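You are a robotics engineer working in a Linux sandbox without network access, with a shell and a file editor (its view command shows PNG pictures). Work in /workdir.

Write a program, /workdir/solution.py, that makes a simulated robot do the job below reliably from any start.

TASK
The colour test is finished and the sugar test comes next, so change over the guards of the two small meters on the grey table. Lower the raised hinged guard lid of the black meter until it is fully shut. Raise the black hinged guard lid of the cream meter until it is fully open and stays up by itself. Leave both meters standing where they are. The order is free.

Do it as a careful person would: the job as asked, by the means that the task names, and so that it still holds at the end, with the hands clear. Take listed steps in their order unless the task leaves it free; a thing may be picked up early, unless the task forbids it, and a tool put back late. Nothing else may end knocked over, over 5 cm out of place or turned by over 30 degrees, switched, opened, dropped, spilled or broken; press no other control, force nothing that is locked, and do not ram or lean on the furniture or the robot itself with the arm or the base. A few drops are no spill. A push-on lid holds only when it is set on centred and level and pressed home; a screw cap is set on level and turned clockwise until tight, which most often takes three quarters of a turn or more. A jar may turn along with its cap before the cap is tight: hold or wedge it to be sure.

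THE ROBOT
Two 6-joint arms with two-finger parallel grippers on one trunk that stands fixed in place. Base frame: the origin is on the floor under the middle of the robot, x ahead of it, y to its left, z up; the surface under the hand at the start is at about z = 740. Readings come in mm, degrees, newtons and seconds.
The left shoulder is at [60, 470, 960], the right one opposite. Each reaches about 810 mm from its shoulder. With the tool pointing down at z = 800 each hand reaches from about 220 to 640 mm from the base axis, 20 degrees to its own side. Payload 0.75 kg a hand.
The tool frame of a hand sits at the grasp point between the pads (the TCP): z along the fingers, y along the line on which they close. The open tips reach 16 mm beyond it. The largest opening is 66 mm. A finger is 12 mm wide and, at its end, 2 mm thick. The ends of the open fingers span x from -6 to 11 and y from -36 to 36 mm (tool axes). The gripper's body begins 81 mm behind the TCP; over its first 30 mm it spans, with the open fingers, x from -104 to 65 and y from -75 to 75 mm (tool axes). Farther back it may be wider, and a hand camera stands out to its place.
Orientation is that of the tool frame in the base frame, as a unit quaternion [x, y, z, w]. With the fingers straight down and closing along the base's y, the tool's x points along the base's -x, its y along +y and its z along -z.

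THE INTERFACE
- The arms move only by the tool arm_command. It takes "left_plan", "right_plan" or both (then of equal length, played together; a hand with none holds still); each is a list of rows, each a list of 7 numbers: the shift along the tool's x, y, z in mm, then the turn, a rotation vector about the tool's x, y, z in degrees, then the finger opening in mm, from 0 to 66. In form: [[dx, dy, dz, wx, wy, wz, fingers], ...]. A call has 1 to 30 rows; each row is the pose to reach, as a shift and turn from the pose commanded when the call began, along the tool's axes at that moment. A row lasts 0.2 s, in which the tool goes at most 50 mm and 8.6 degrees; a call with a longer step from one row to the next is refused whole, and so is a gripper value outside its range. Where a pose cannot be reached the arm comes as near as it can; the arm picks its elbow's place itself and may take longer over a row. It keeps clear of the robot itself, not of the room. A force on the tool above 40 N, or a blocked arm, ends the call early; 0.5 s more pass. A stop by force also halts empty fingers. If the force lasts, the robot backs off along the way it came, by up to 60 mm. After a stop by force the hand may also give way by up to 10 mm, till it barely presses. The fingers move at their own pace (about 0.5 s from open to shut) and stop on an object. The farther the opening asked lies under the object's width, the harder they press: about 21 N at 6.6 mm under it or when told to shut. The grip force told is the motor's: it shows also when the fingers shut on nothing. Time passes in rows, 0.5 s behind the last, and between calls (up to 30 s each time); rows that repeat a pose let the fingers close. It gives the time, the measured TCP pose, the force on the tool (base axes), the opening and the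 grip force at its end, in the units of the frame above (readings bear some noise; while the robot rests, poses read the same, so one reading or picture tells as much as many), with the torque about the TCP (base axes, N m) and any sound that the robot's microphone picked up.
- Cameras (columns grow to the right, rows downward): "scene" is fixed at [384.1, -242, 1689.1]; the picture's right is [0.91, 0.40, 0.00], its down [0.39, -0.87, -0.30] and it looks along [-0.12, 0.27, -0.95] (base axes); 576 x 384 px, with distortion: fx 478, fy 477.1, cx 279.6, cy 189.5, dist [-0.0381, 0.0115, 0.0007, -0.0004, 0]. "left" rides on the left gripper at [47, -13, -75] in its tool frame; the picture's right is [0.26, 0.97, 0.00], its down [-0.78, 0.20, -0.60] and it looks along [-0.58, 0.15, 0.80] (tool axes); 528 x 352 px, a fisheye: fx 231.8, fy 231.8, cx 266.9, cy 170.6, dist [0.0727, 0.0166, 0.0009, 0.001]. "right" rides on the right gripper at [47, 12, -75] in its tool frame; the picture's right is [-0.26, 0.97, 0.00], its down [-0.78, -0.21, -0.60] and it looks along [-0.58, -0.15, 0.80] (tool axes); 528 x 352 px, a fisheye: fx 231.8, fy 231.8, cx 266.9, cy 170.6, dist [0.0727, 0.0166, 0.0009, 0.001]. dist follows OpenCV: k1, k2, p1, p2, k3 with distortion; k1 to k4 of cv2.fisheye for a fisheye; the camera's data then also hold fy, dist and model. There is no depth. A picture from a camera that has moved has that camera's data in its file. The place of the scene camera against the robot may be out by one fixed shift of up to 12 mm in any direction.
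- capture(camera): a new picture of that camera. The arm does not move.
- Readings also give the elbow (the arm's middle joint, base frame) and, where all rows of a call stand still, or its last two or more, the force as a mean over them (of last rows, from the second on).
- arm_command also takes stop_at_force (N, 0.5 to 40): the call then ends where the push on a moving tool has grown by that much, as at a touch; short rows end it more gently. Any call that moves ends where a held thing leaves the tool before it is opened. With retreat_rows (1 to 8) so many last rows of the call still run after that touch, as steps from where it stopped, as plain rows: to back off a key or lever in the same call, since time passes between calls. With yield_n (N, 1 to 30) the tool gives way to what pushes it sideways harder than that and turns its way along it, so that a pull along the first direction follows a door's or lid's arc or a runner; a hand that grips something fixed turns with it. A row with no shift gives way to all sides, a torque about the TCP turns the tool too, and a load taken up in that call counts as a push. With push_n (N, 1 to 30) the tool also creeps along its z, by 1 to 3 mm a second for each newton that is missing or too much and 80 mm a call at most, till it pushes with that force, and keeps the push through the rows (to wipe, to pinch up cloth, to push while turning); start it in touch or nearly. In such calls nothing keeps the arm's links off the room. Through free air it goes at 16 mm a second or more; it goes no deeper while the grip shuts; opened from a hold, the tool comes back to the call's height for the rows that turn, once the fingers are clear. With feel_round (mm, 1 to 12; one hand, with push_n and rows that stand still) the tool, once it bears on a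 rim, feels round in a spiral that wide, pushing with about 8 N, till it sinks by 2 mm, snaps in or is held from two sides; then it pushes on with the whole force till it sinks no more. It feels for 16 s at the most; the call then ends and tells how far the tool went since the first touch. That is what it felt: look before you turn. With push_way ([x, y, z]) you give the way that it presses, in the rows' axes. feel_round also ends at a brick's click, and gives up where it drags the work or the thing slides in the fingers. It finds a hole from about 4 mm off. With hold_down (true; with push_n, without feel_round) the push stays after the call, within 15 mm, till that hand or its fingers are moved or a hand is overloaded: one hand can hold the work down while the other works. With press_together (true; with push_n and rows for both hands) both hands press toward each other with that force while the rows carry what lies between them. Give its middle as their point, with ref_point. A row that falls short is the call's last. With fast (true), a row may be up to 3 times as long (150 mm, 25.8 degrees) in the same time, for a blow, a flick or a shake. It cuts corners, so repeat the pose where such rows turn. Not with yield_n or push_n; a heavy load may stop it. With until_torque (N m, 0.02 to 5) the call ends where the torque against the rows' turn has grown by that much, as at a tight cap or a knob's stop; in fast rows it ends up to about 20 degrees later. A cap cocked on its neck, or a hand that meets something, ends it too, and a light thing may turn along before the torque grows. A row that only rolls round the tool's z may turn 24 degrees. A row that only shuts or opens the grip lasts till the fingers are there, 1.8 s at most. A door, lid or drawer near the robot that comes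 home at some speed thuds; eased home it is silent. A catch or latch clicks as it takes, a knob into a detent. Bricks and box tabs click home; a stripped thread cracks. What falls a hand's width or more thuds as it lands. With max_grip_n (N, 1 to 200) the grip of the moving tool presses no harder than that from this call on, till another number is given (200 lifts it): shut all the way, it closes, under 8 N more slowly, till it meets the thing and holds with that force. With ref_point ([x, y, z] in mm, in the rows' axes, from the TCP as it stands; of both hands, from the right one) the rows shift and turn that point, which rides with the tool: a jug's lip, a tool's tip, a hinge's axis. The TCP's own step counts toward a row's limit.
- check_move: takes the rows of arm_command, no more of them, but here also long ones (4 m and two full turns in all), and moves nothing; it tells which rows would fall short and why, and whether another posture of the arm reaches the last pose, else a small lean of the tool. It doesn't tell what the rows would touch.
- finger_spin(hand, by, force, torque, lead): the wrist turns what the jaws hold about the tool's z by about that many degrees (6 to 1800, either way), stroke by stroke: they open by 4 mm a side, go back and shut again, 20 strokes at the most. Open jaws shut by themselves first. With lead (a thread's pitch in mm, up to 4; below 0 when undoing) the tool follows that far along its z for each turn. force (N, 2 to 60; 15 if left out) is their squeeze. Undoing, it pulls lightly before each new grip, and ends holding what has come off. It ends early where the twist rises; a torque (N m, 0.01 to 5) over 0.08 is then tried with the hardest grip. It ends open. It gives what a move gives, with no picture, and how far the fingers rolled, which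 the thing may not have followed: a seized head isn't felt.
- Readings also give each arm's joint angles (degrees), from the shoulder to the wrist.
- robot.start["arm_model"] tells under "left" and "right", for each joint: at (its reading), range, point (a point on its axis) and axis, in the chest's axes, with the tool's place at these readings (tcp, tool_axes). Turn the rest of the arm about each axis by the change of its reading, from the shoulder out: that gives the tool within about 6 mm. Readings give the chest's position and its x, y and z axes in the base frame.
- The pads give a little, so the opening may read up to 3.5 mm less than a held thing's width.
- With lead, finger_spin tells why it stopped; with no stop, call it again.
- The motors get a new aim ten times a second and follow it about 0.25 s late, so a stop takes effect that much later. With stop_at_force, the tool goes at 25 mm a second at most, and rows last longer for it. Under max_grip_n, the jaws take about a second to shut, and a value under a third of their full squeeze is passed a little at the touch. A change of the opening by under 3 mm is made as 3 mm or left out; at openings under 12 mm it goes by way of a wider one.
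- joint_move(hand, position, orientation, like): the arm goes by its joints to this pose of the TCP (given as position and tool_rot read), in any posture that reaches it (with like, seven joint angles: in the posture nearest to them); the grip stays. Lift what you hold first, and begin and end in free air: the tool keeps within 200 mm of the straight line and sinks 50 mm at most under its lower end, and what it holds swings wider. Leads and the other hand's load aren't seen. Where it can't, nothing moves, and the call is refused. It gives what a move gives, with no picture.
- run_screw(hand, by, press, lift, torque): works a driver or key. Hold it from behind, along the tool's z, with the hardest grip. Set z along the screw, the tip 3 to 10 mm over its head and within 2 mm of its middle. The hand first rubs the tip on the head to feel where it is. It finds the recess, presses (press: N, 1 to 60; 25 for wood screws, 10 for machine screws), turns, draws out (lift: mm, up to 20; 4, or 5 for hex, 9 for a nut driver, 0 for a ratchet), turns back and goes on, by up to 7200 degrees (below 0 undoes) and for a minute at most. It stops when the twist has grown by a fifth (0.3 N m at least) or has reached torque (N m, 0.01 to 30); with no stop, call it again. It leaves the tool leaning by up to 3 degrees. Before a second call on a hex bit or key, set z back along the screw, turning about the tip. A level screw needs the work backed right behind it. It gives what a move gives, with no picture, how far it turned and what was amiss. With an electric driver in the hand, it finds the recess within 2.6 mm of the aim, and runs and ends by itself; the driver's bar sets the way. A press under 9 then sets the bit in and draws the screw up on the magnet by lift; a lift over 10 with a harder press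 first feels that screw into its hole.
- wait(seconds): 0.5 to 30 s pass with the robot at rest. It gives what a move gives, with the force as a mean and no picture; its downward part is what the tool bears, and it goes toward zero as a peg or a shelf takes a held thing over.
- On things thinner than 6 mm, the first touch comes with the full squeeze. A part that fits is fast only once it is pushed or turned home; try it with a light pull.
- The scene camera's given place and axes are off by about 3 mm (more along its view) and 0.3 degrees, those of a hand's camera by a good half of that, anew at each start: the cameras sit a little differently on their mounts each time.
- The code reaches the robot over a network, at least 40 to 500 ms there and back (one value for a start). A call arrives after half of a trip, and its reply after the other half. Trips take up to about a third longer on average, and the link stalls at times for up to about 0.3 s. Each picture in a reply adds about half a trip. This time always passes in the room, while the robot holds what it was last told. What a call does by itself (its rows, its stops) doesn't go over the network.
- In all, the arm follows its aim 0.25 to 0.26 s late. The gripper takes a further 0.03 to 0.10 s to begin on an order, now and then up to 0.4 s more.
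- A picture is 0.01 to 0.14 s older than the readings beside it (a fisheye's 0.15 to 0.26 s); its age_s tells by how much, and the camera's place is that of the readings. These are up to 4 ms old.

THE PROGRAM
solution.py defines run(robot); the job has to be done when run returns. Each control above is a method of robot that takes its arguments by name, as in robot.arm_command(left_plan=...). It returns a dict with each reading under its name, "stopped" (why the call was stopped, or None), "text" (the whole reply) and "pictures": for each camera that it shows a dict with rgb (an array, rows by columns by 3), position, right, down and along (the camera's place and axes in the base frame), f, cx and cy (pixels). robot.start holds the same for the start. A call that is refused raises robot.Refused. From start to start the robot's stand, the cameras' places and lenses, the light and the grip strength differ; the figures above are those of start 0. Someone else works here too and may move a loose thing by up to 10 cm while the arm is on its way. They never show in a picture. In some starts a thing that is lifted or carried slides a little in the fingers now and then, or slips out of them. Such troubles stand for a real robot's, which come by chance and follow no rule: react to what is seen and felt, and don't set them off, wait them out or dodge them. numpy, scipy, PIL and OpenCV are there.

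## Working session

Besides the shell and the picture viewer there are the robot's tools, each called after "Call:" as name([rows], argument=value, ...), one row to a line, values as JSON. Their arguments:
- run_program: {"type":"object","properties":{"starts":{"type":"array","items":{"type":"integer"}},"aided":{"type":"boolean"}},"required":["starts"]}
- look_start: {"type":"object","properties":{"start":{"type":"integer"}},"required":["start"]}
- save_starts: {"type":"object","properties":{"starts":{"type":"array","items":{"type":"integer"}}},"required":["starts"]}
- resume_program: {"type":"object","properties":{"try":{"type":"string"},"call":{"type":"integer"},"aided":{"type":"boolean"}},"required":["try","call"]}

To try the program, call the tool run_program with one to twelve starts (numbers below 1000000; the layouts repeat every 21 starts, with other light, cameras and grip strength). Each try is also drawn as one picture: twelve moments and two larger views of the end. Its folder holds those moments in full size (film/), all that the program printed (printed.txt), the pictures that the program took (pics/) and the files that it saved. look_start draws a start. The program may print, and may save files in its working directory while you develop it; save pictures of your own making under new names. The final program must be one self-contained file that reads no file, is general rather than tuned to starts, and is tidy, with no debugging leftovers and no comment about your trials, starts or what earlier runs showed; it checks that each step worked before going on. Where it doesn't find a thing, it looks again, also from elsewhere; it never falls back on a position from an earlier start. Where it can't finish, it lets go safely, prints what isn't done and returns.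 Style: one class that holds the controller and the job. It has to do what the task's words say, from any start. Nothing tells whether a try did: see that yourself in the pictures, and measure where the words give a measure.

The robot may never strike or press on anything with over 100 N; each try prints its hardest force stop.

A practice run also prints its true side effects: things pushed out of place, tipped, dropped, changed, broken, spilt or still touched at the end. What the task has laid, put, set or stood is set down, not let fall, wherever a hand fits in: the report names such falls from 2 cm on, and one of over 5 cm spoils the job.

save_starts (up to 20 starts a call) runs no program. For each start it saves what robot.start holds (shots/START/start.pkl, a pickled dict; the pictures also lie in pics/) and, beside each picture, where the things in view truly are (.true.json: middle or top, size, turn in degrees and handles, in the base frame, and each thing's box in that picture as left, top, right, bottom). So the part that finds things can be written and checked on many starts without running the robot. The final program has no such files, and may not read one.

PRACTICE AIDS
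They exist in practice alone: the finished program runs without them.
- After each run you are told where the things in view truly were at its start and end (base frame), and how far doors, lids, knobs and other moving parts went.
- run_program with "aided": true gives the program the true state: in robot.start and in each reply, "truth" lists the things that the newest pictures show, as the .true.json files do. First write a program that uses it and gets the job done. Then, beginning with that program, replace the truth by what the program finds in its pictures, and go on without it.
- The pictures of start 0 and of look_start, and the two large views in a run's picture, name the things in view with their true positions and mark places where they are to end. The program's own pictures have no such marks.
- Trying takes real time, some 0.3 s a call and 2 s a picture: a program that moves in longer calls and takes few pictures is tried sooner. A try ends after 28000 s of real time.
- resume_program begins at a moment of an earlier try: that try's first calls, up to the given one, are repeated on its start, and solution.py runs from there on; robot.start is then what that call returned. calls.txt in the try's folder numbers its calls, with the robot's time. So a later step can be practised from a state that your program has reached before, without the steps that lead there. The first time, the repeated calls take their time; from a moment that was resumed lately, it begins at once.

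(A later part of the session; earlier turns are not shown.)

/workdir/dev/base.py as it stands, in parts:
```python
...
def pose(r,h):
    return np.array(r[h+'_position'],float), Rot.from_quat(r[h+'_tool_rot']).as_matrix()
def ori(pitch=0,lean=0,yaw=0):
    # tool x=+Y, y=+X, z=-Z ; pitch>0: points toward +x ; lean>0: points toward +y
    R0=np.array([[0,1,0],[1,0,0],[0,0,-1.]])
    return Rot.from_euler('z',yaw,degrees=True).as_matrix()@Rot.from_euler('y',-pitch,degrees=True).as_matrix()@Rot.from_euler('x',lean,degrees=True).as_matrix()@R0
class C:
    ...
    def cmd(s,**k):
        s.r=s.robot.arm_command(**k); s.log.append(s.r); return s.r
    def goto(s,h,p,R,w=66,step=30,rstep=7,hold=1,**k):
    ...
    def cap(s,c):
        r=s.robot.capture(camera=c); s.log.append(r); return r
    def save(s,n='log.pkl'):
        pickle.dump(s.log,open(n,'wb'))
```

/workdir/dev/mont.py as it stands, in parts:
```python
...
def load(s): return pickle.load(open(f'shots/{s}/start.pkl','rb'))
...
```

View /workdir/dev/left.png

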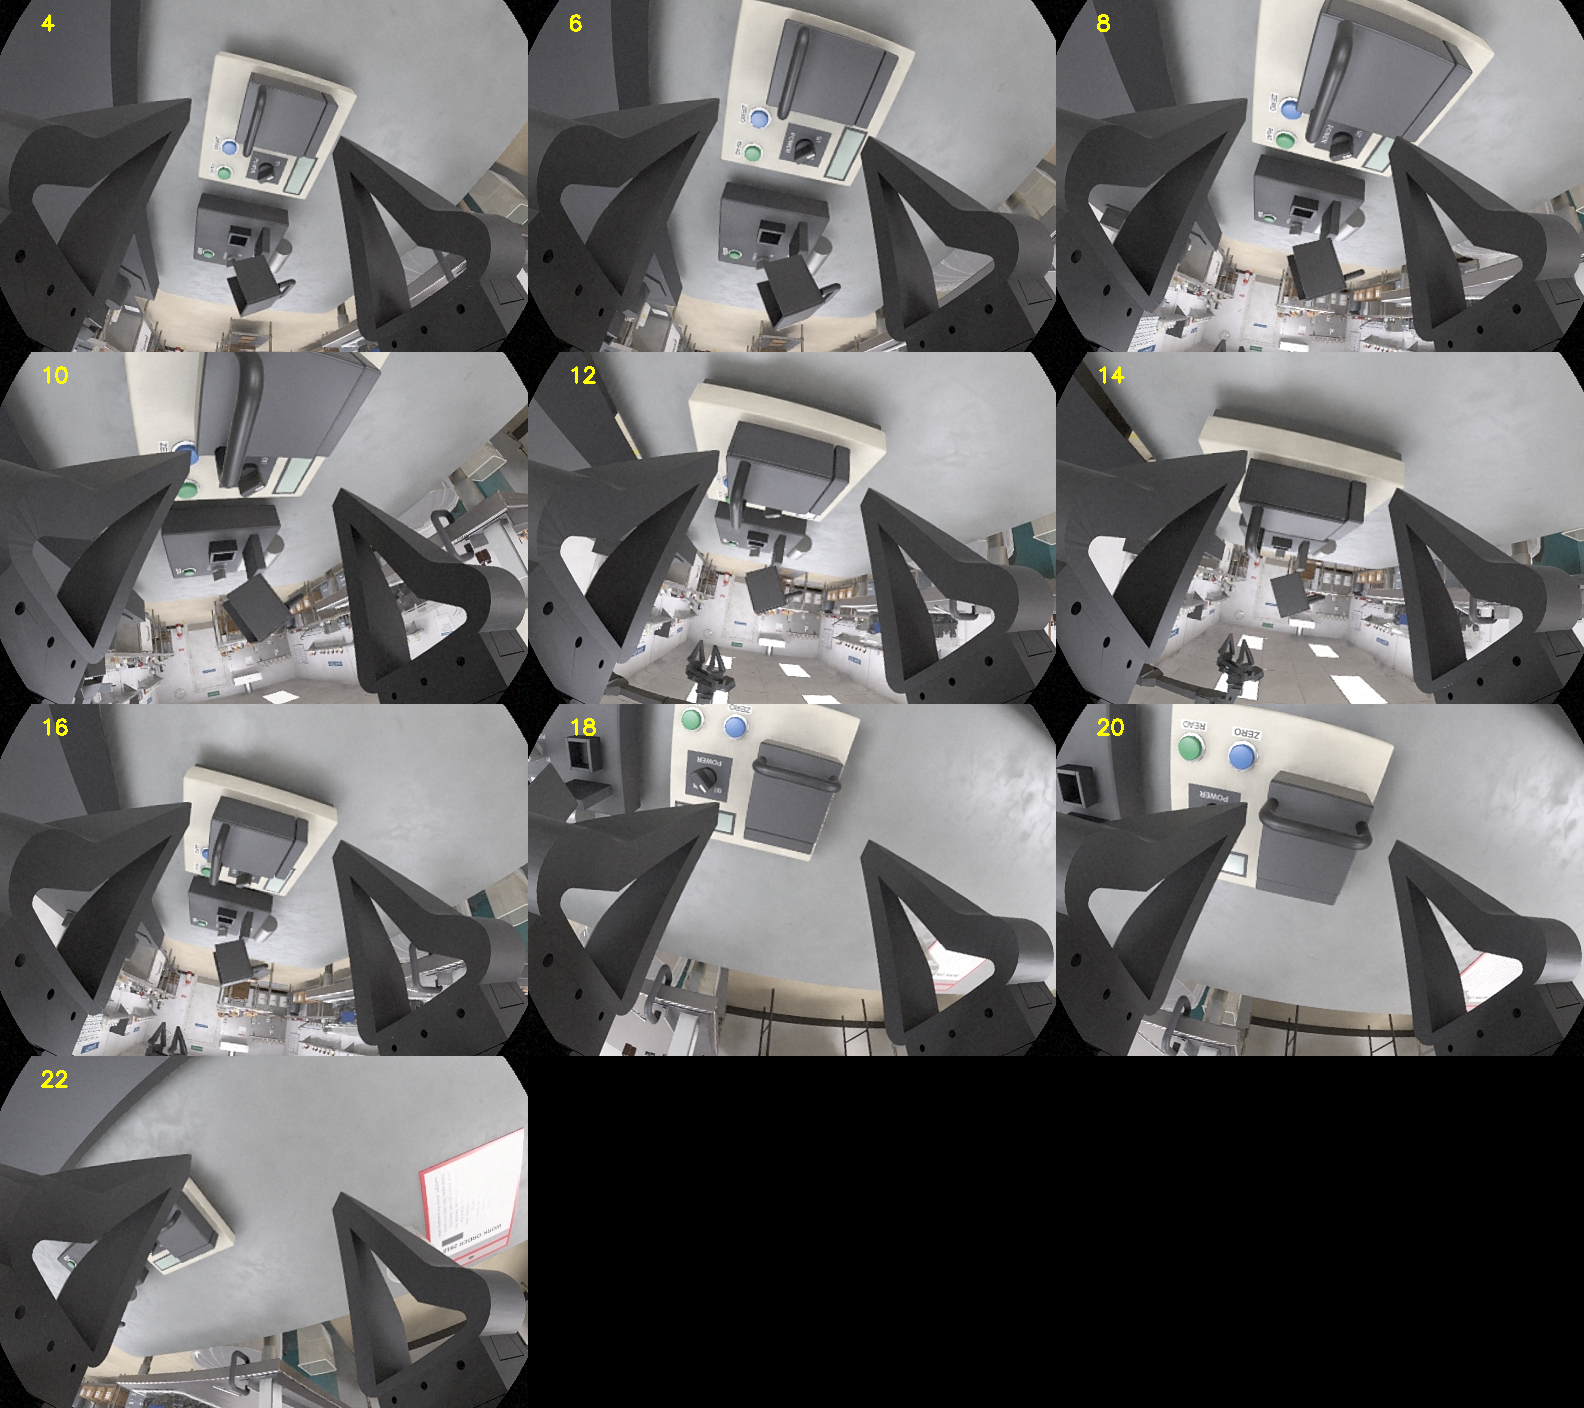

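View /workdir/dev/right.png

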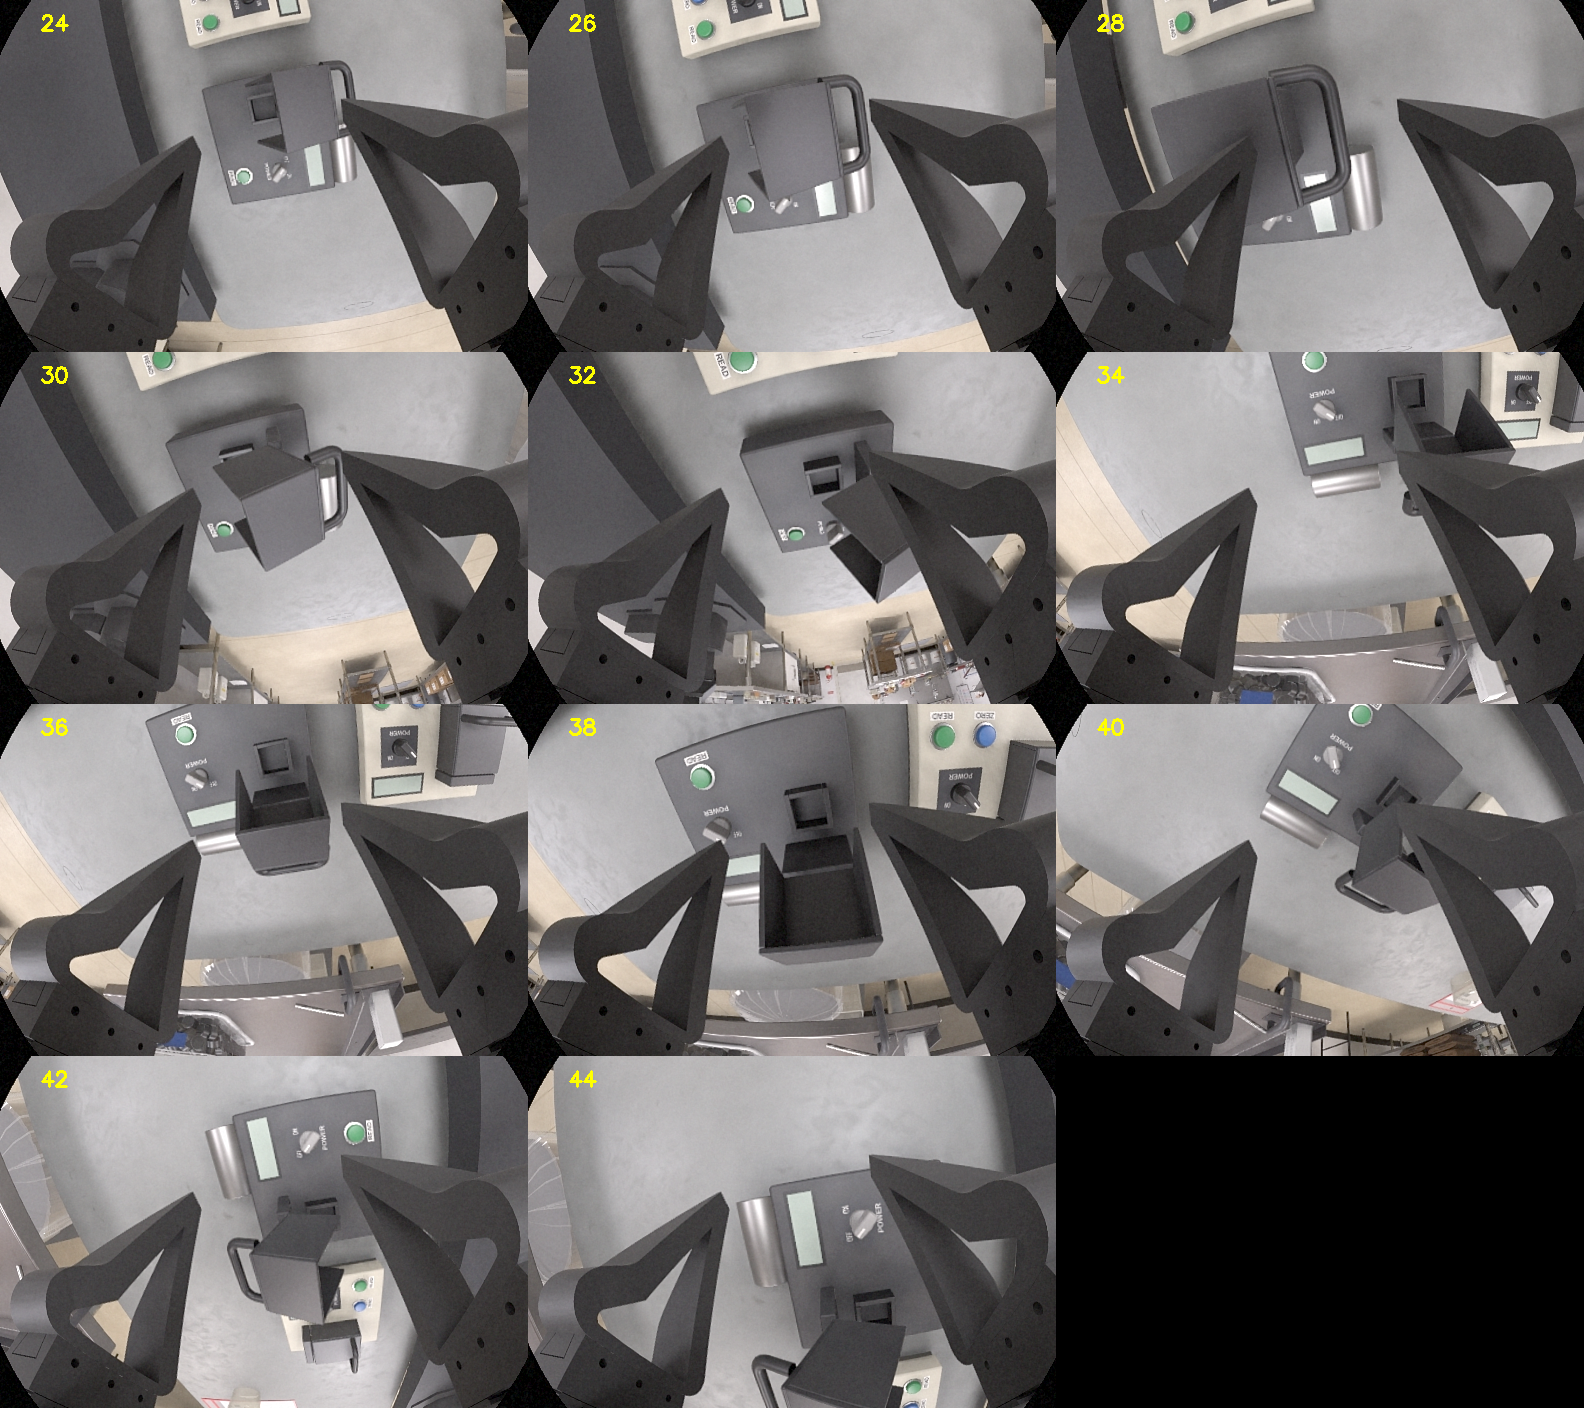

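```bash
cd /workdir && cat > dev/vis0.py <<'E'
import numpy as np, cv2
from scipy.spatial.transform import Rotation as Rot
from scipy.ndimage import map_coordinates, gaussian_filter

def rigid(R=np.eye(3),t=(0,0,0)):
    T=np.eye(4); T[:3,:3]=R; T[:3,3]=t; return T
def apply(T,P): return P@T[:3,:3].T+T[:3,3]
def twist(v): return rigid(Rot.from_rotvec(v[3:6]).as_matrix(),v[:3])
class View:
    def __init__(s,p):
        s.p=p; s.rgb=p['rgb']
        u,_,vt=np.linalg.svd(np.c_[p['right'],p['down'],p['along']])
        s.T=rigid(u@vt,p['position']); s.Ti=np.linalg.inv(s.T)
        s.img=np.stack([gaussian_filter(np.log(s.rgb[...,i].astype(float)+12),0.7) for i in range(3)],-1)
    def proj(s,P):
        q=apply(s.Ti,P); p=s.p; d=p['dist']
        r=np.hypot(q[...,0],q[...,1])+1e-9
        if p['model']=='fisheye':
            th=np.arctan2(r,q[...,2]); t2=th*th
            k=th*(1+t2*(d[0]+t2*(d[1]+t2*(d[2]+t2*d[3]))))/r
            x,y=q[...,0]*k,q[...,1]*k
        else:
            a,b=q[...,0]/q[...,2],q[...,1]/q[...,2]; r2=a*a+b*b
            k=1+r2*(d[0]+r2*(d[1]+r2*d[4]))
            x=a*k+2*d[2]*a*b+d[3]*(r2+2*a*a); y=b*k+d[2]*(r2+2*b*b)+2*d[3]*a*b
        return np.stack([p['f']*x+p['cx'],p['fy']*y+p['cy']],-1)
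    def ray(s,uv):
        p=s.p; K=np.array([[p['f'],0,p['cx']],[0,p['fy'],p['cy']],[0,0,1]])
        uv=np.array(uv,float).reshape(-1,1,2)
        n=(cv2.fisheye.undistortPoints(uv,K,np.array(p['dist'])) if p['model']=='fisheye' else cv2.undistortPoints(uv,K,np.array(p['dist']))).reshape(-1,2)
        d=np.c_[n,np.ones(len(n))]@s.T[:3,:3].T
        return d/np.linalg.norm(d,axis=1)[:,None]
    def sample(s,uv):
        return np.stack([map_coordinates(s.img[...,i],[uv[...,1],uv[...,0]],order=1,mode='nearest') for i in range(3)],-1)
E
python3 - <<'E'
import pickle,cv2,numpy as np
L=pickle.load(open('runs/003_start0/log.pkl','rb'))
def crop(i,c,x0,y0,w=220,h=220,k=4):
    im=L[i]['pictures'][c]['rgb'][y0:y0+h,x0:x0+w,::-1]
    im=(255*(im/255.)**0.55).astype(np.uint8)
    im=cv2.resize(im,None,fx=k,fy=k,interpolation=cv2.INTER_CUBIC)
    for x in range((x0+19)//20*20,x0+w,20): cv2.putText(im,str(x),(int((x-x0+.5)*k)-12,12),0,0.4,(0,0,255),1); cv2.line(im,(int((x-x0+.5)*k),14),(int((x-x0+.5)*k),22),(0,0,255))
    for y in range((y0+19)//20*20,y0+h,20): cv2.putText(im,str(y),(0,int((y-y0+.5)*k)+4),0,0.4,(0,0,255),1); cv2.line(im,(26,int((y-y0+.5)*k)),(34,int((y-y0+.5)*k)),(0,0,255))
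    return im
cv2.imwrite('dev/z.png',np.vstack([np.hstack([crop(6,'left',175,0),crop(6,'left',150,130)]),np.hstack([crop(38,'right',115,0),crop(42,'right',190,30,220,220)])]))
E
```

```text
(no output)
```

View /workdir/dev/z.png

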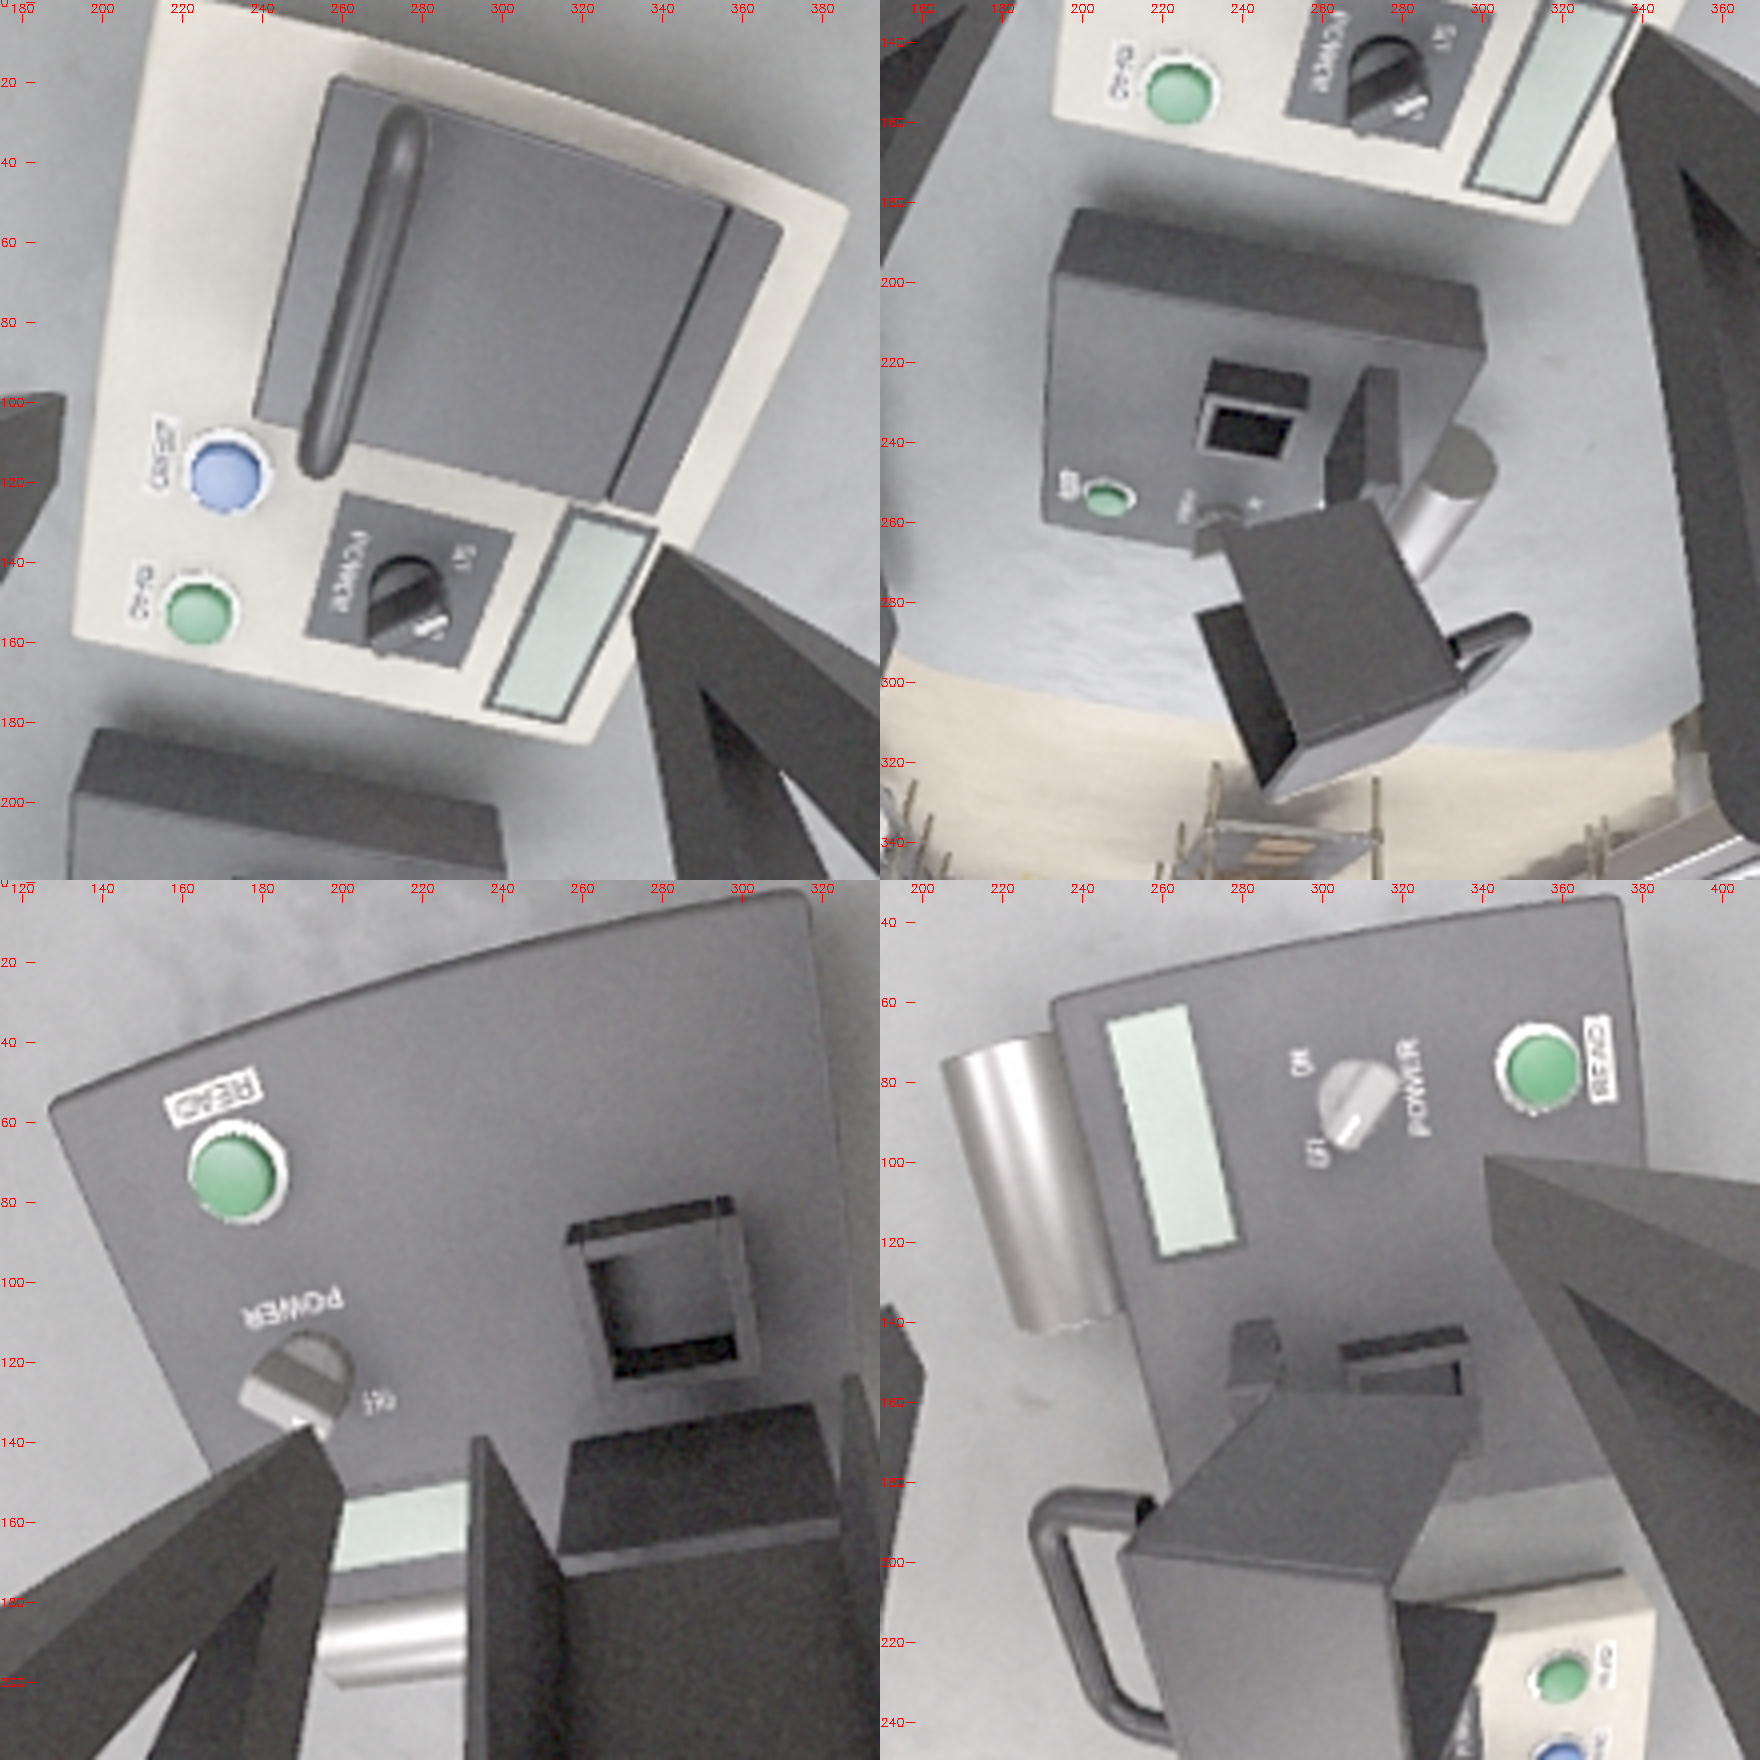

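```bash
cd /workdir && cat > dev/bp.py <<'E'
import sys; sys.path.insert(0,'dev')
from vis0 import *
import pickle
from scipy.optimize import least_squares
np.set_printoptions(precision=1,suppress=True)
L=pickle.load(open('runs/003_start0/log.pkl','rb'))
def pnp(v,T0,P,uv):
    P=np.array(P,float); uv=np.array(uv,float)
    r=least_squares(lambda x:np.r_[(v.proj(apply(T0@twist(x),P))-uv).ravel(),x[3:]*5],np.zeros(6),x_scale=[1,1,1,.01,.01,.01])
    print('res',r.fun,'x',r.x[:3],np.degrees(r.x[3:])); return T0@twist(r.x)
def bp(v,T,uv,z,name=''):
    Ti=np.linalg.inv(T); o=apply(Ti,v.T[:3,3]); d=v.ray(uv)@Ti[:3,:3].T
    print(name,(o+d*((z-o[2])/d[:,2])[:,None]).round(1).tolist())
v=View(L[6]['pictures']['left'])
T=pnp(v,rigid(t=[380,20,740]),[[95,100,44],[95,-100,44],[-95,-100,44],[-52,-25,53],[-52,-75,53]],[[387,52],[322,186],[193,158],[231,119],[224,153]])
bp(v,T,[(258,18),(357,51),(327,124),(238,104),(371,56),(339,127)],87,'lid')
bp(v,T,[(260,122),(303,133),(290,167),(250,158)],45,'plate')
bp(v,T,[(318,128),(337,132),(315,179),(297,176)],45,'disp')
bp(v,T,[(276,32),(254,114)],121,'bar')
bp(v,T,[(222,119),(240,119)],53,'btn')
v=View(L[42]['pictures']['right'])
T=pnp(v,rigid(t=[380,-250,740]),[[90,-100,49],[-90,-100,49],[-55,-50,58],[-90,100,49],[3,-50,68]],[[233,59],[374,33],[355,77],[375,178],[309,87]])
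bp(v,T,[(246,65),(266,61),(278,119),(259,123)],50,'disp')
bp(v,T,[(205,75),(224,142)],25,'cyl')
v=View(L[38]['pictures']['right'])
T=pnp(v,rigid(t=[380,-250,740]),[[-90,-100,49],[-90,100,49],[-55,-50,58],[3,-50,68]],[[126,56],[316,2],[173,74],[189,127]])
bp(v,T,[(256,85),(298,78),(258,140),(317,130)],50,'holder foot, wall foot')
bp(v,T,[(256,91),(300,84),(305,124),(262,127)],66,'holder top')
bp(v,T,[(156,55),(178,47),(180,54),(158,61)],50,'label')
bp(v,T,[(161,72),(187,72)],52,'ring')
bp(v,T,[(254,168),(324,159)],108,'wall top')
E
python3 dev/bp.py
```

```text
res [ 0.  -0.1 -0.2  0.1 -0.1 -0.2 -0.1 -0.   0.4  0.3  0.1 -0.1 -0. ] x [ 1.6  4.7 -5.1] [ 0.9 -1.7 -0.4]
lid [[-45.5, 91.0, 87.0], [45.7, 89.7, 87.0], [46.2, 12.6, 87.0], [-45.6, 9.4, 87.0], [60.2, 90.3, 87.0], [59.8, 13.1, 87.0]]
plate [[-17.4, -24.0, 45.0], [37.7, -24.2, 45.0], [38.2, -78.7, 45.0], [-17.9, -78.9, 45.0]]
disp [[53.3, -12.4, 45.0], [78.7, -10.6, 45.0], [79.6, -89.3, 45.0], [52.7, -91.1, 45.0]]
bar [[-28.9, 85.5, 121.0], [-29.1, 17.9, 121.0]]
btn [[-62.3, -27.6, 53.0], [-41.5, -22.4, 53.0]]
res [-1.3 -1.5  0.7  2.6 -1.4  1.7  2.8 -1.8 -0.5 -1.1  0.   0.  -0.4] x [ 1.4  7.4 -6.9] [ 0.4  0.  -4.3]
disp [[74.1, -87.0, 50.0], [48.7, -87.0, 50.0], [47.2, -10.4, 50.0], [73.2, -9.3, 50.0]]
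cyl [[137.8, -86.1, 25.0], [136.2, 17.3, 25.0]]
res [ 0.  -0.7 -0.3 -0.1 -0.1  0.3  0.4  0.4  0.1  0.1 -0.3] x [-8.9  2.  -4.7] [ 1.6  1.3 -3.1]
holder foot, wall foot [[-21.3, 29.1, 50.0], [-20.6, 72.4, 50.0], [43.2, 16.1, 50.0], [42.2, 85.2, 50.0]]
holder top [[-19.9, 30.1, 66.0], [-19.0, 72.9, 66.0], [24.3, 72.0, 66.0], [19.7, 27.2, 66.0]]
label [[-78.7, -64.6, 50.0], [-79.0, -38.0, 50.0], [-71.7, -38.5, 50.0], [-72.1, -64.9, 50.0]]
ring [[-60.3, -65.3, 52.0], [-52.1, -36.9, 52.0]]
wall top [[40.5, 17.3, 108.0], [41.7, 84.0, 108.0]]
```

```bash
cd /workdir && cat dev/base.py > solution.py; cat >> solution.py <<'E'

def run(robot):
    c=C(robot)
    T={t['name']:t for t in robot.start['truth']}
    c.goto('right',[300,-450,1080],ori(0,0,45))
    c.goto('left',[300,300,1050],ori(0,0,45))
    c.cap('scene')
    def truth(h,name):
        r=c.cap(h); t={t['name']:t for t in r['truth']}
        print('    truth',[(n,v.get('now'),v['centre'],v.get('yaw')) for n,v in t.items() if n.startswith(name[:6]) and ('lid' in n or 'size' in v)])
    for h,name,lean,a0,a1 in [('left','refractometer lid',-25,0,110),('right','colour meter lid',25,115,0)]:
        piv=np.array(T[name]['pivot']); arm=np.array(T[name]['handles'][0])-piv
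        H=lambda a: piv+Rot.from_euler('y',a-a0,degrees=True).apply(arm)
        O=lambda a: ori(15-27*a/110,lean)
        z=O(a0)[:,2]
        c.goto(h,H(a0)-z*110,O(a0)); c.cap(h)
        c.goto(h,H(a0)-z*50,O(a0)); c.goto(h,H(a0)-z*50,O(a0)); c.cap(h)
        c.goto(h,H(a0)-z*30,O(a0),w=26); c.goto(h,H(a0)-z*30,O(a0),w=26); c.cap(h)
        c.goto(h,H(a0)-z*5,O(a0),w=26,step=8); c.goto(h,H(a0)-z*2,O(a0),w=26); truth(h,name)
        r=c.cmd(**{h+'_plan':[[0,0,0,0,0,0,0]]*3}); print('grip',r[h+'_gripper_width'],r[h+'_finger_force'],r[h+'_position'],r[h+'_force']); truth(h,name)
        A=np.linspace(a0,a1,6); sg=np.sign(a1-a0)
        A=list(A)+[a1+sg*6,a1+sg*12]
        for u,v in zip(A[:-1],A[1:]):
            rows=[[*map(float,O(u).T@(H(a)-H(u))),*map(float,Rot.from_matrix(O(u).T@O(a)).as_rotvec(degrees=True)),0] for a in np.linspace(u,v,7)[1:]]
            r=c.cmd(**{h+'_plan':rows})
            p,R=pose(r,h); d=p-piv
            ang=np.degrees(np.arctan2(d[2],-d[0])-np.arctan2(arm[2],-arm[0]))+a0
            print('arc',v,'meas ang %.1f rad %.1f y %.1f'%(ang,np.hypot(d[0],d[2])-np.linalg.norm(arm),d[1]),r[h+'_force'],r[h+'_gripper_width'],r['stopped'],r['text'].split('\n')[-1][:100] if 'sound' in r['text'] else '')
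            truth(h,name)
        r=c.cmd(**{h+'_plan':[[0,0,0,0,0,0,26]]*3}); print('open',r[h+'_position'],r[h+'_force']); truth(h,name)
        z=O(a1)[:,2]
        c.goto(h,H(a1)-z*60,O(a1),w=26,step=15); truth(h,name)
        c.goto(h,H(a1)-z*120-[40,0,0],O(a1)); truth(h,name)
        c.goto(h,piv+[-20,100,120],ori(0,-10)); truth(h,name)
        c.goto(h,piv+[-20,100,60],ori(0,-15)); truth(h,name)
        c.goto(h,piv+[-20,100,200],ori(0,0)); truth(h,name)
        c.goto(h,[300,-450 if h=='right' else 300,1080],ori(0,0,45))
    c.cap('scene')
    c.save()
E
```

```text
(no output)
```

Call:
run_program(starts=[0], aided=true)

```text
start 0: the program ran to its end; ended at 108 s after 84 calls; force stops 0; side effects: none; picture: runs/004_start0/film.png
truly, at the start (base frame, mm): colour meter lid middle [430.0, -200.0, 903.0], turned to 115.0 degrees (shut 0.0, open 115.0); refractometer lid middle [368.0, 70.0, 820.0], turned to -0.0 degrees (shut 0.0, open 110.0); refractometer zero button middle [328.0, -5.0, 788.0], slid to -0.0 (shut 0.0, open 4.0); refractometer power switch middle [390.0, -30.0, 798.0], turned to 0.0 degrees (shut 0.0, open 90.0); refractometer middle [380.0, 20.0, 783.0], turned -90.0 degrees; refractometer read button middle [328.0, -55.0, 788.0], slid to -0.0 (shut 0.0, open 4.0); colour meter power switch middle [383.0, -300.0, 803.0], turned to 0.0 degrees (shut 0.0, open 90.0); colour meter read button middle [325.0, -300.0, 793.0], slid to -0.0 (shut 0.0, open 4.0); colour meter middle [401.0, -250.0, 794.0], turned -90.0 degrees
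truly, at the end (base frame, mm): colour meter lid middle [360.0, -200.0, 836.0], turned to -0.0 degrees (shut 0.0, open 115.0); refractometer lid middle [440.0, 70.0, 886.0], turned to 98.5 degrees (shut 0.0, open 110.0); colour meter read button middle [322.0, -303.0, 793.0], slid to -0.0 (shut 0.0, open 4.0); colour meter power switch middle [380.0, -299.0, 803.0], turned to 0.0 degrees (shut 0.0, open 90.0); colour meter middle [395.0, -248.0, 794.0], turned -86.0 degrees; refractometer zero button middle [335.0, 1.0, 788.0], slid to -0.0 (shut 0.0, open 4.0); refractometer middle [389.0, 23.0, 783.0], turned -93.0 degrees; refractometer power switch middle [396.0, -28.0, 798.0], turned to 0.0 degrees (shut 0.0, open 90.0)
truly, parts that move: colour meter lid turns from 0 (shut) to 115 (open) degrees: 115 at the start, -0 to 115 on the way, -0 at the end; refractometer lid turns from 0 (shut) to 110 (open) degrees: -0 at the start, -0 to 110 on the way, 98.5 at the end; refractometer zero button slides from 0 (shut) to 4 (open) mm: -0 at the start, -0 to -0 on the way, -0 at the end; refractometer power switch turns from 0 (shut) to 90 (open) degrees: 0 at the start, 0 to 0 on the way, 0 at the end; refractometer read button slides from 0 (shut) to 4 (open) mm: -0 at the start, -0 to -0 on the way, -0 at the end; colour meter power switch turns from 0 (shut) to 90 (open) degrees: 0 at the start, 0 to 0 on the way, 0 at the end; colour meter read button slides from 0 (shut) to 4 (open) mm: -0 at the start, -0 to -0 on the way, -0 at the end
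', 44.2, [374.0, -200.0, 876.0], None), ('colour meter', None, [401.0, -250.0, 794.0], -90.0)]
arc 23.0 meas ang 16.9 rad -8.9 y -2.5 [16.7, 7.8, -5.3] 5.4 None 
    truth [('colour meter lid', 20.6, [367.0, -200.0, 855.0], None), ('colour meter', None, [401.0, -250.0, 794.0], -90.0)]
arc 0.0 meas ang -7.0 rad -5.1 y -4.1 [18.3, 8.4, -6.1] 5.0 None 
    truth [('colour meter lid', 0.1, [365.0, -200.0, 836.0], None), ('colour meter', None, [399.0, -249.0, 794.0], -88.0)]
arc -6 meas ang -7.5 rad -5.5 y -4.2 [14.8, 1.2, 1.7] 4.8 None 
    truth [('colour meter lid', -0.0, [365.0, -200.0, 836.0], None), ('colour meter', None, [398.0, -249.0, 794.0], -88.0)]
arc -12 meas ang -7.7 rad -6.2 y -4.2 [12.5, -2.7, 9.9] 4.8 None 
    truth [('colour meter lid', -0.0, [365.0, -200.0, 836.0], None), ('colour meter', None, [398.0, -249.0, 794.0], -88.0)]
open [354.0, -201.7, 872.2] [11.1, 2.8, 6.6]
    truth [('colour meter lid', -0.0, [365.0, -200.0, 836.0], None), ('colour meter', None, [398.0, -249.0, 794.0], -88.0)]
right goto [ 340.7 -225.4  935.7] err [ -8.7  -0.7 -16.1] [-1.3  2.3  0.9] F [0.3, 1.7, -10.7] J [34.9, -4.7, 0.0, 128.3, 22.8, 35.0, 104.7] None []
    truth [('colour meter lid', -0.0, [360.0, -200.0, 836.0], None), ('colour meter', None, [395.0, -248.0, 794.0], -86.0)]
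right goto [ 286.6 -250.7  988.2] err [3.6 2.7 5.5] [ 0.4 -1.  -0.2] F [11.7, 7.4, 0.0] J [37.2, -22.4, 0.0, 130.4, 15.5, 45.2, 115.4] None []
    truth [('colour meter lid', -0.0, [360.0, -200.0, 836.0], None), ('colour meter', None, [395.0, -248.0, 794.0], -86.0)]
right goto [ 401. -100.  970.] err [-3.8 -3.   6.2] [ 0.6 -0.2  0. ] F [-16.4, -21.1, -7.2] J [49.9, 35.5, 0.0, 53.9, -6.2, 97.7, 139.4] None []
    truth [('colour meter lid', -0.0, [360.0, -200.0, 836.0], None), ('colour meter', None, [395.0, -248.0, 794.0], -86.0)]
right goto [ 401. -100.  910.] err [3.5 1.6 5.5] [ 0.5 -0.4  0.1] F [1.2, 0.6, 5.4] J [50.9, 42.2, 0.0, 54.2, -9.5, 94.7, 140.9] None []
    truth [('colour meter lid', -0.0, [360.0, -200.0, 836.0], None), ('colour meter', None, [395.0, -248.0, 794.0], -86.0)]
right goto [ 401. -100. 1050.] err [ -0.4   3.6 -26.9] [-2.8  1.5 -0.2] F [-2.1, -1.2, -9.9] J [47.9, 34.8, 0.0, 45.6, -0.6, 102.6, 137.9] None []
    truth [('colour meter lid', -0.0, [360.0, -200.0, 836.0], None), ('colour meter', None, [395.0, -248.0, 794.0], -86.0)]
right goto [ 300 -450 1080] err [ 2.9 -1.6  2.4] [ 2.6 -0.9  0.1] F [14.1, 2.5, 5.6] J [2.2, -22.4, 0.0, 108.2, 2.6, 93.2, 47.3] None []
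```

```bash
cd /workdir && sed -e 's/colour meter/cm/g; s/refractometer/rf/g; s/, None//g; s/None//g; s/\.0,/,/g; s/\.0\]/]/g; s/ J \[.*//' runs/004_start0/printed.txt | sed -n 3,62p; python3 - <<'E'
import pickle,cv2,numpy as np
L=pickle.load(open('runs/004_start0/log.pkl','rb'))
for c,sel in [('left',[0,1,2,4,6,7,9,11,12,13,14,15]),('right',[0,1,2,3,4,6,8,9,12,13,15,16])]:
    ims=[]
    for i,r in enumerate(L):
        if c in r['pictures']:
            im=r['pictures'][c]['rgb'][:,:,::-1]
            im=(255*(im/255.)**0.7).astype(np.uint8).copy(); cv2.putText(im,str(i),(40,30),0,0.7,(0,255,255),2); ims.append(im)
    ims=[ims[i] for i in sel]
    cv2.imwrite(f'dev/{c}.png',np.vstack([np.hstack(ims[i:i+3]) for i in range(0,len(ims),3)]))
print(set(k for r in L for k in r))
E
```

```text
left goto [324.2 116.5 957.3] err [-1.3  4.   9.5] [-0.5 -1.   0.2] F [-3.4, 2.7, 3.5]
left goto [338.3  91.1 904.8] err [-2.3  3.9 -4.3] [ 0.5  0.5 -0.1] F [-7.9, 11.9, 2.1]
left goto [338.3  91.1 904.8] err [ 1.2 -0.6  0.2] [-0.1 -0.1 -0.1] F [-7.6, 12, 0.7]
left goto [343.   82.7 887.3] err [-1.   0.5  0.9] [ 0.2  0.1 -0.1] F [-7.1, 11.8, 1.6]
left goto [343.   82.7 887.3] err [ 0.2 -0.9  0.6] [ 0.  -0.1 -0.1] F [-7.9, 11.6, 1.7]
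left goto [348.8  72.1 865.4] err [0.7 0.3 0. ] [-0.1  0.1  0.2] F [-8.9, 11.7, 4.3]
left goto [349.5  70.8 862.8] err [-0.5 -0.3 -0.5] [-0.   0.   0.1] F [-7.5, 11.8, 3.5]
    truth [('rf lid', -0, [368, 70, 820]), ('rf', [380, 20, 783], -90.0)]
grip 7.6 20.9 [349.4, 69.8, 861.3] [-10.4, 14, 2.6]
    truth [('rf lid', 2.1, [368, 70, 822]), ('rf', [380, 20, 783], -90.0)]
arc 22.0 meas ang 19.8 rad -1.2 y 0.0 [-9.7, 10.4, -4.5] 7.0  
    truth [('rf lid', 22.8, [370, 70, 843]), ('rf', [380, 20, 783], -90.0)]
arc 44.0 meas ang 40.7 rad -3.8 y 0.5 [-14.3, 15.1, -4] 6.8  
    truth [('rf lid', 43.9, [379, 70, 862]), ('rf', [380, 20, 783], -90.0)]
arc 66.0 meas ang 62.6 rad -5.7 y 0.7 [-19, 16.3, -5.8] 6.4  
    truth [('rf lid', 64.8, [395, 70, 877]), ('rf', [380, 20, 783], -90.0)]
arc 88.0 meas ang 87.1 rad -6.7 y 0.6 [-23.4, 17.8, -4.8] 6.4  
    truth [('rf lid', 87.9, [417, 70, 885]), ('rf', [380, 20, 783], -90.0)]
arc 110.0 meas ang 110.4 rad -5.6 y -1.0 [-28.2, 18.3, -2.2] 6.2  
    truth [('rf lid', 108.7, [440, 69, 884]), ('rf', [381, 20, 783], -91.0)]
arc 116 meas ang 114.5 rad -2.6 y -3.3 [-30.8, 20.1, -0.3] 6.4  
    truth [('rf lid', 110, [446, 68, 884]), ('rf', [384, 20, 783], -92.0)]
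arc 122 meas ang 117.0 rad 1.0 y -5.3 [-31.8, 21.5, 3.9] 6.4  
    truth [('rf lid', 110, [451, 67, 884]), ('rf', [388, 22, 783], -94.0)]
open [491.2, 64.6, 880.2] [-8, 4.8, -1.8]
    truth [('rf lid', 103.7, [444, 68, 885]), ('rf', [388, 22, 783], -94.0)]
left goto [495.2  95.4 940. ] err [  2.6   1.  -28.2] [1.1 2.  1.6] F [17.1, -11.2, -3.6]
    truth [('rf lid', 102.9, [444, 70, 885]), ('rf', [389, 23, 783], -93.0)]
left goto [466.6 120.7 993.2] err [ 0.6 -1.   2.3] [-0.1 -0.3  0.8] F [23.2, -15.2, 2.4]
    truth [('rf lid', 98.5, [440, 70, 886]), ('rf', [389, 23, 783], -93.0)]
left goto [406. 170. 947.] err [1.1 3.9 4.1] [ 0.2  0.  -0.7] F [17.7, -9.7, 0.9]
    truth [('rf lid', 98.5, [440, 70, 886]), ('rf', [389, 23, 783], -93.0)]
left goto [406. 170. 887.] err [ 0.4 -2.4 17. ] [-1.  -1.9  0.1] F [3.6, -3.9, 7.1]
    truth [('rf lid', 98.5, [440, 70, 886]), ('rf', [389, 23, 783], -93.0)]
left goto [ 406.  170. 1027.] err [-1.2  1.9 -3.4] [-0.2  0.2  0.4] F [-14.4, 12.4, -9.3]
    truth [('rf lid', 98.5, [440, 70, 886]), ('rf', [389, 23, 783], -93.0)]
left goto [ 300  300 1080] err [ 4.4 -5.  -3.7] [ 0.7  0.5 -0.7] F [11.5, -8.9, 5.2]
right goto [ 501.8 -246.5  993. ] err [-1.9 -3.5  2.4] [-0.8 -0.2 -0. ] F [-17.8, -5.7, -4.3]
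right goto [ 489.4 -221.1  940.1] err [4.3 3.2 3.3] [ 0.3 -0.6  0. ] F [4.8, 0.6, 5.8]
right goto [ 489.4 -221.1  940.1] err [-0.1  1.6 -3.5] [ 0.1  0.4 -0.2] F [15.2, 4.1, 8]
right goto [ 485.2 -212.7  922.5] err [ 0.4 -0.9  4.6] [ 0.1 -0.2  0.1] F [4.8, 1.1, 6.4]
right goto [ 485.2 -212.7  922.5] err [-0.4  0.3  0.4] [-0.1 -0.3 -0.1] F [4.4, 1.7, 7]
right goto [ 480.  -202.1  900.4] err [ 0.7 -0.6  0.1] [-0.1 -0.1 -0.1] F [3.1, 0.4, 6.5]
right goto [ 479.4 -200.8  897.8] err [-0.2  0.  -0.4] [ 0.2 -0.2  0.3] F [4.8, 0.3, 5.6]
    truth [('cm lid', 108.8, [424, -200, 904]), ('cm', [401, -250, 794], -90.0)]
grip 6.8 20.7 [479, -200.8, 895.8] [1.2, -1.2, 5.3]
    truth [('cm lid', 114.4, [429, -200, 903]), ('cm', [401, -250, 794], -90.0)]
arc 92.0 meas ang 95.8 rad -2.7 y -0.9 [21.7, 8.2, 5.5] 6.4  
    truth [('cm lid', 93.9, [410, -200, 903]), ('cm', [401, -250, 794], -90.0)]
arc 69.0 meas ang 70.4 rad -5.5 y -1.1 [16.6, 5.9, 4.3] 6.2  
    truth [('cm lid', 68.9, [389, -200, 893]), ('cm', [401, -250, 794], -90.0)]
arc 46.0 meas ang 44.0 rad -7.9 y -1.5 [14.7, 6.5, 0.2] 6.0  
    truth [('cm lid', 44.2, [374, -200, 876]), ('cm', [401, -250, 794], -90.0)]
arc 23.0 meas ang 16.9 rad -8.9 y -2.5 [16.7, 7.8, -5.3] 5.4  
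    truth [('cm lid', 20.6, [367, -200, 855]), ('cm', [401, -250, 794], -90.0)]
arc 0.0 meas ang -7.0 rad -5.1 y -4.1 [18.3, 8.4, -6.1] 5.0  
    truth [('cm lid', 0.1, [365, -200, 836]), ('cm', [399, -249, 794], -88.0)]
arc -6 meas ang -7.5 rad -5.5 y -4.2 [14.8, 1.2, 1.7] 4.8  
    truth [('cm lid', -0, [365, -200, 836]), ('cm', [398, -249, 794], -88.0)]
arc -12 meas ang -7.7 rad -6.2 y -4.2 [12.5, -2.7, 9.9] 4.8  
{'right_ft_torque', 'left_elbow', 'truth', 'chest position', 't', 'right_force', 'text', "left joints allow a turn about the tool's z of", 'right_joint angles', 'pictures', 'right_gripper_width', 'right_position', 'right_elbow', 'left_finger_force', "right joints allow a turn about the tool's z of", 'taken', 'heard', 'left_position', 'chest axes', 'left_force', 'right_finger_force', 'right_tool_rot', 'left_tool_rot', 'stopped', 'left_gripper_width', 'left_joint angles', 'left_mean force', 'left_ft_torque', 'right_mean force'}
```

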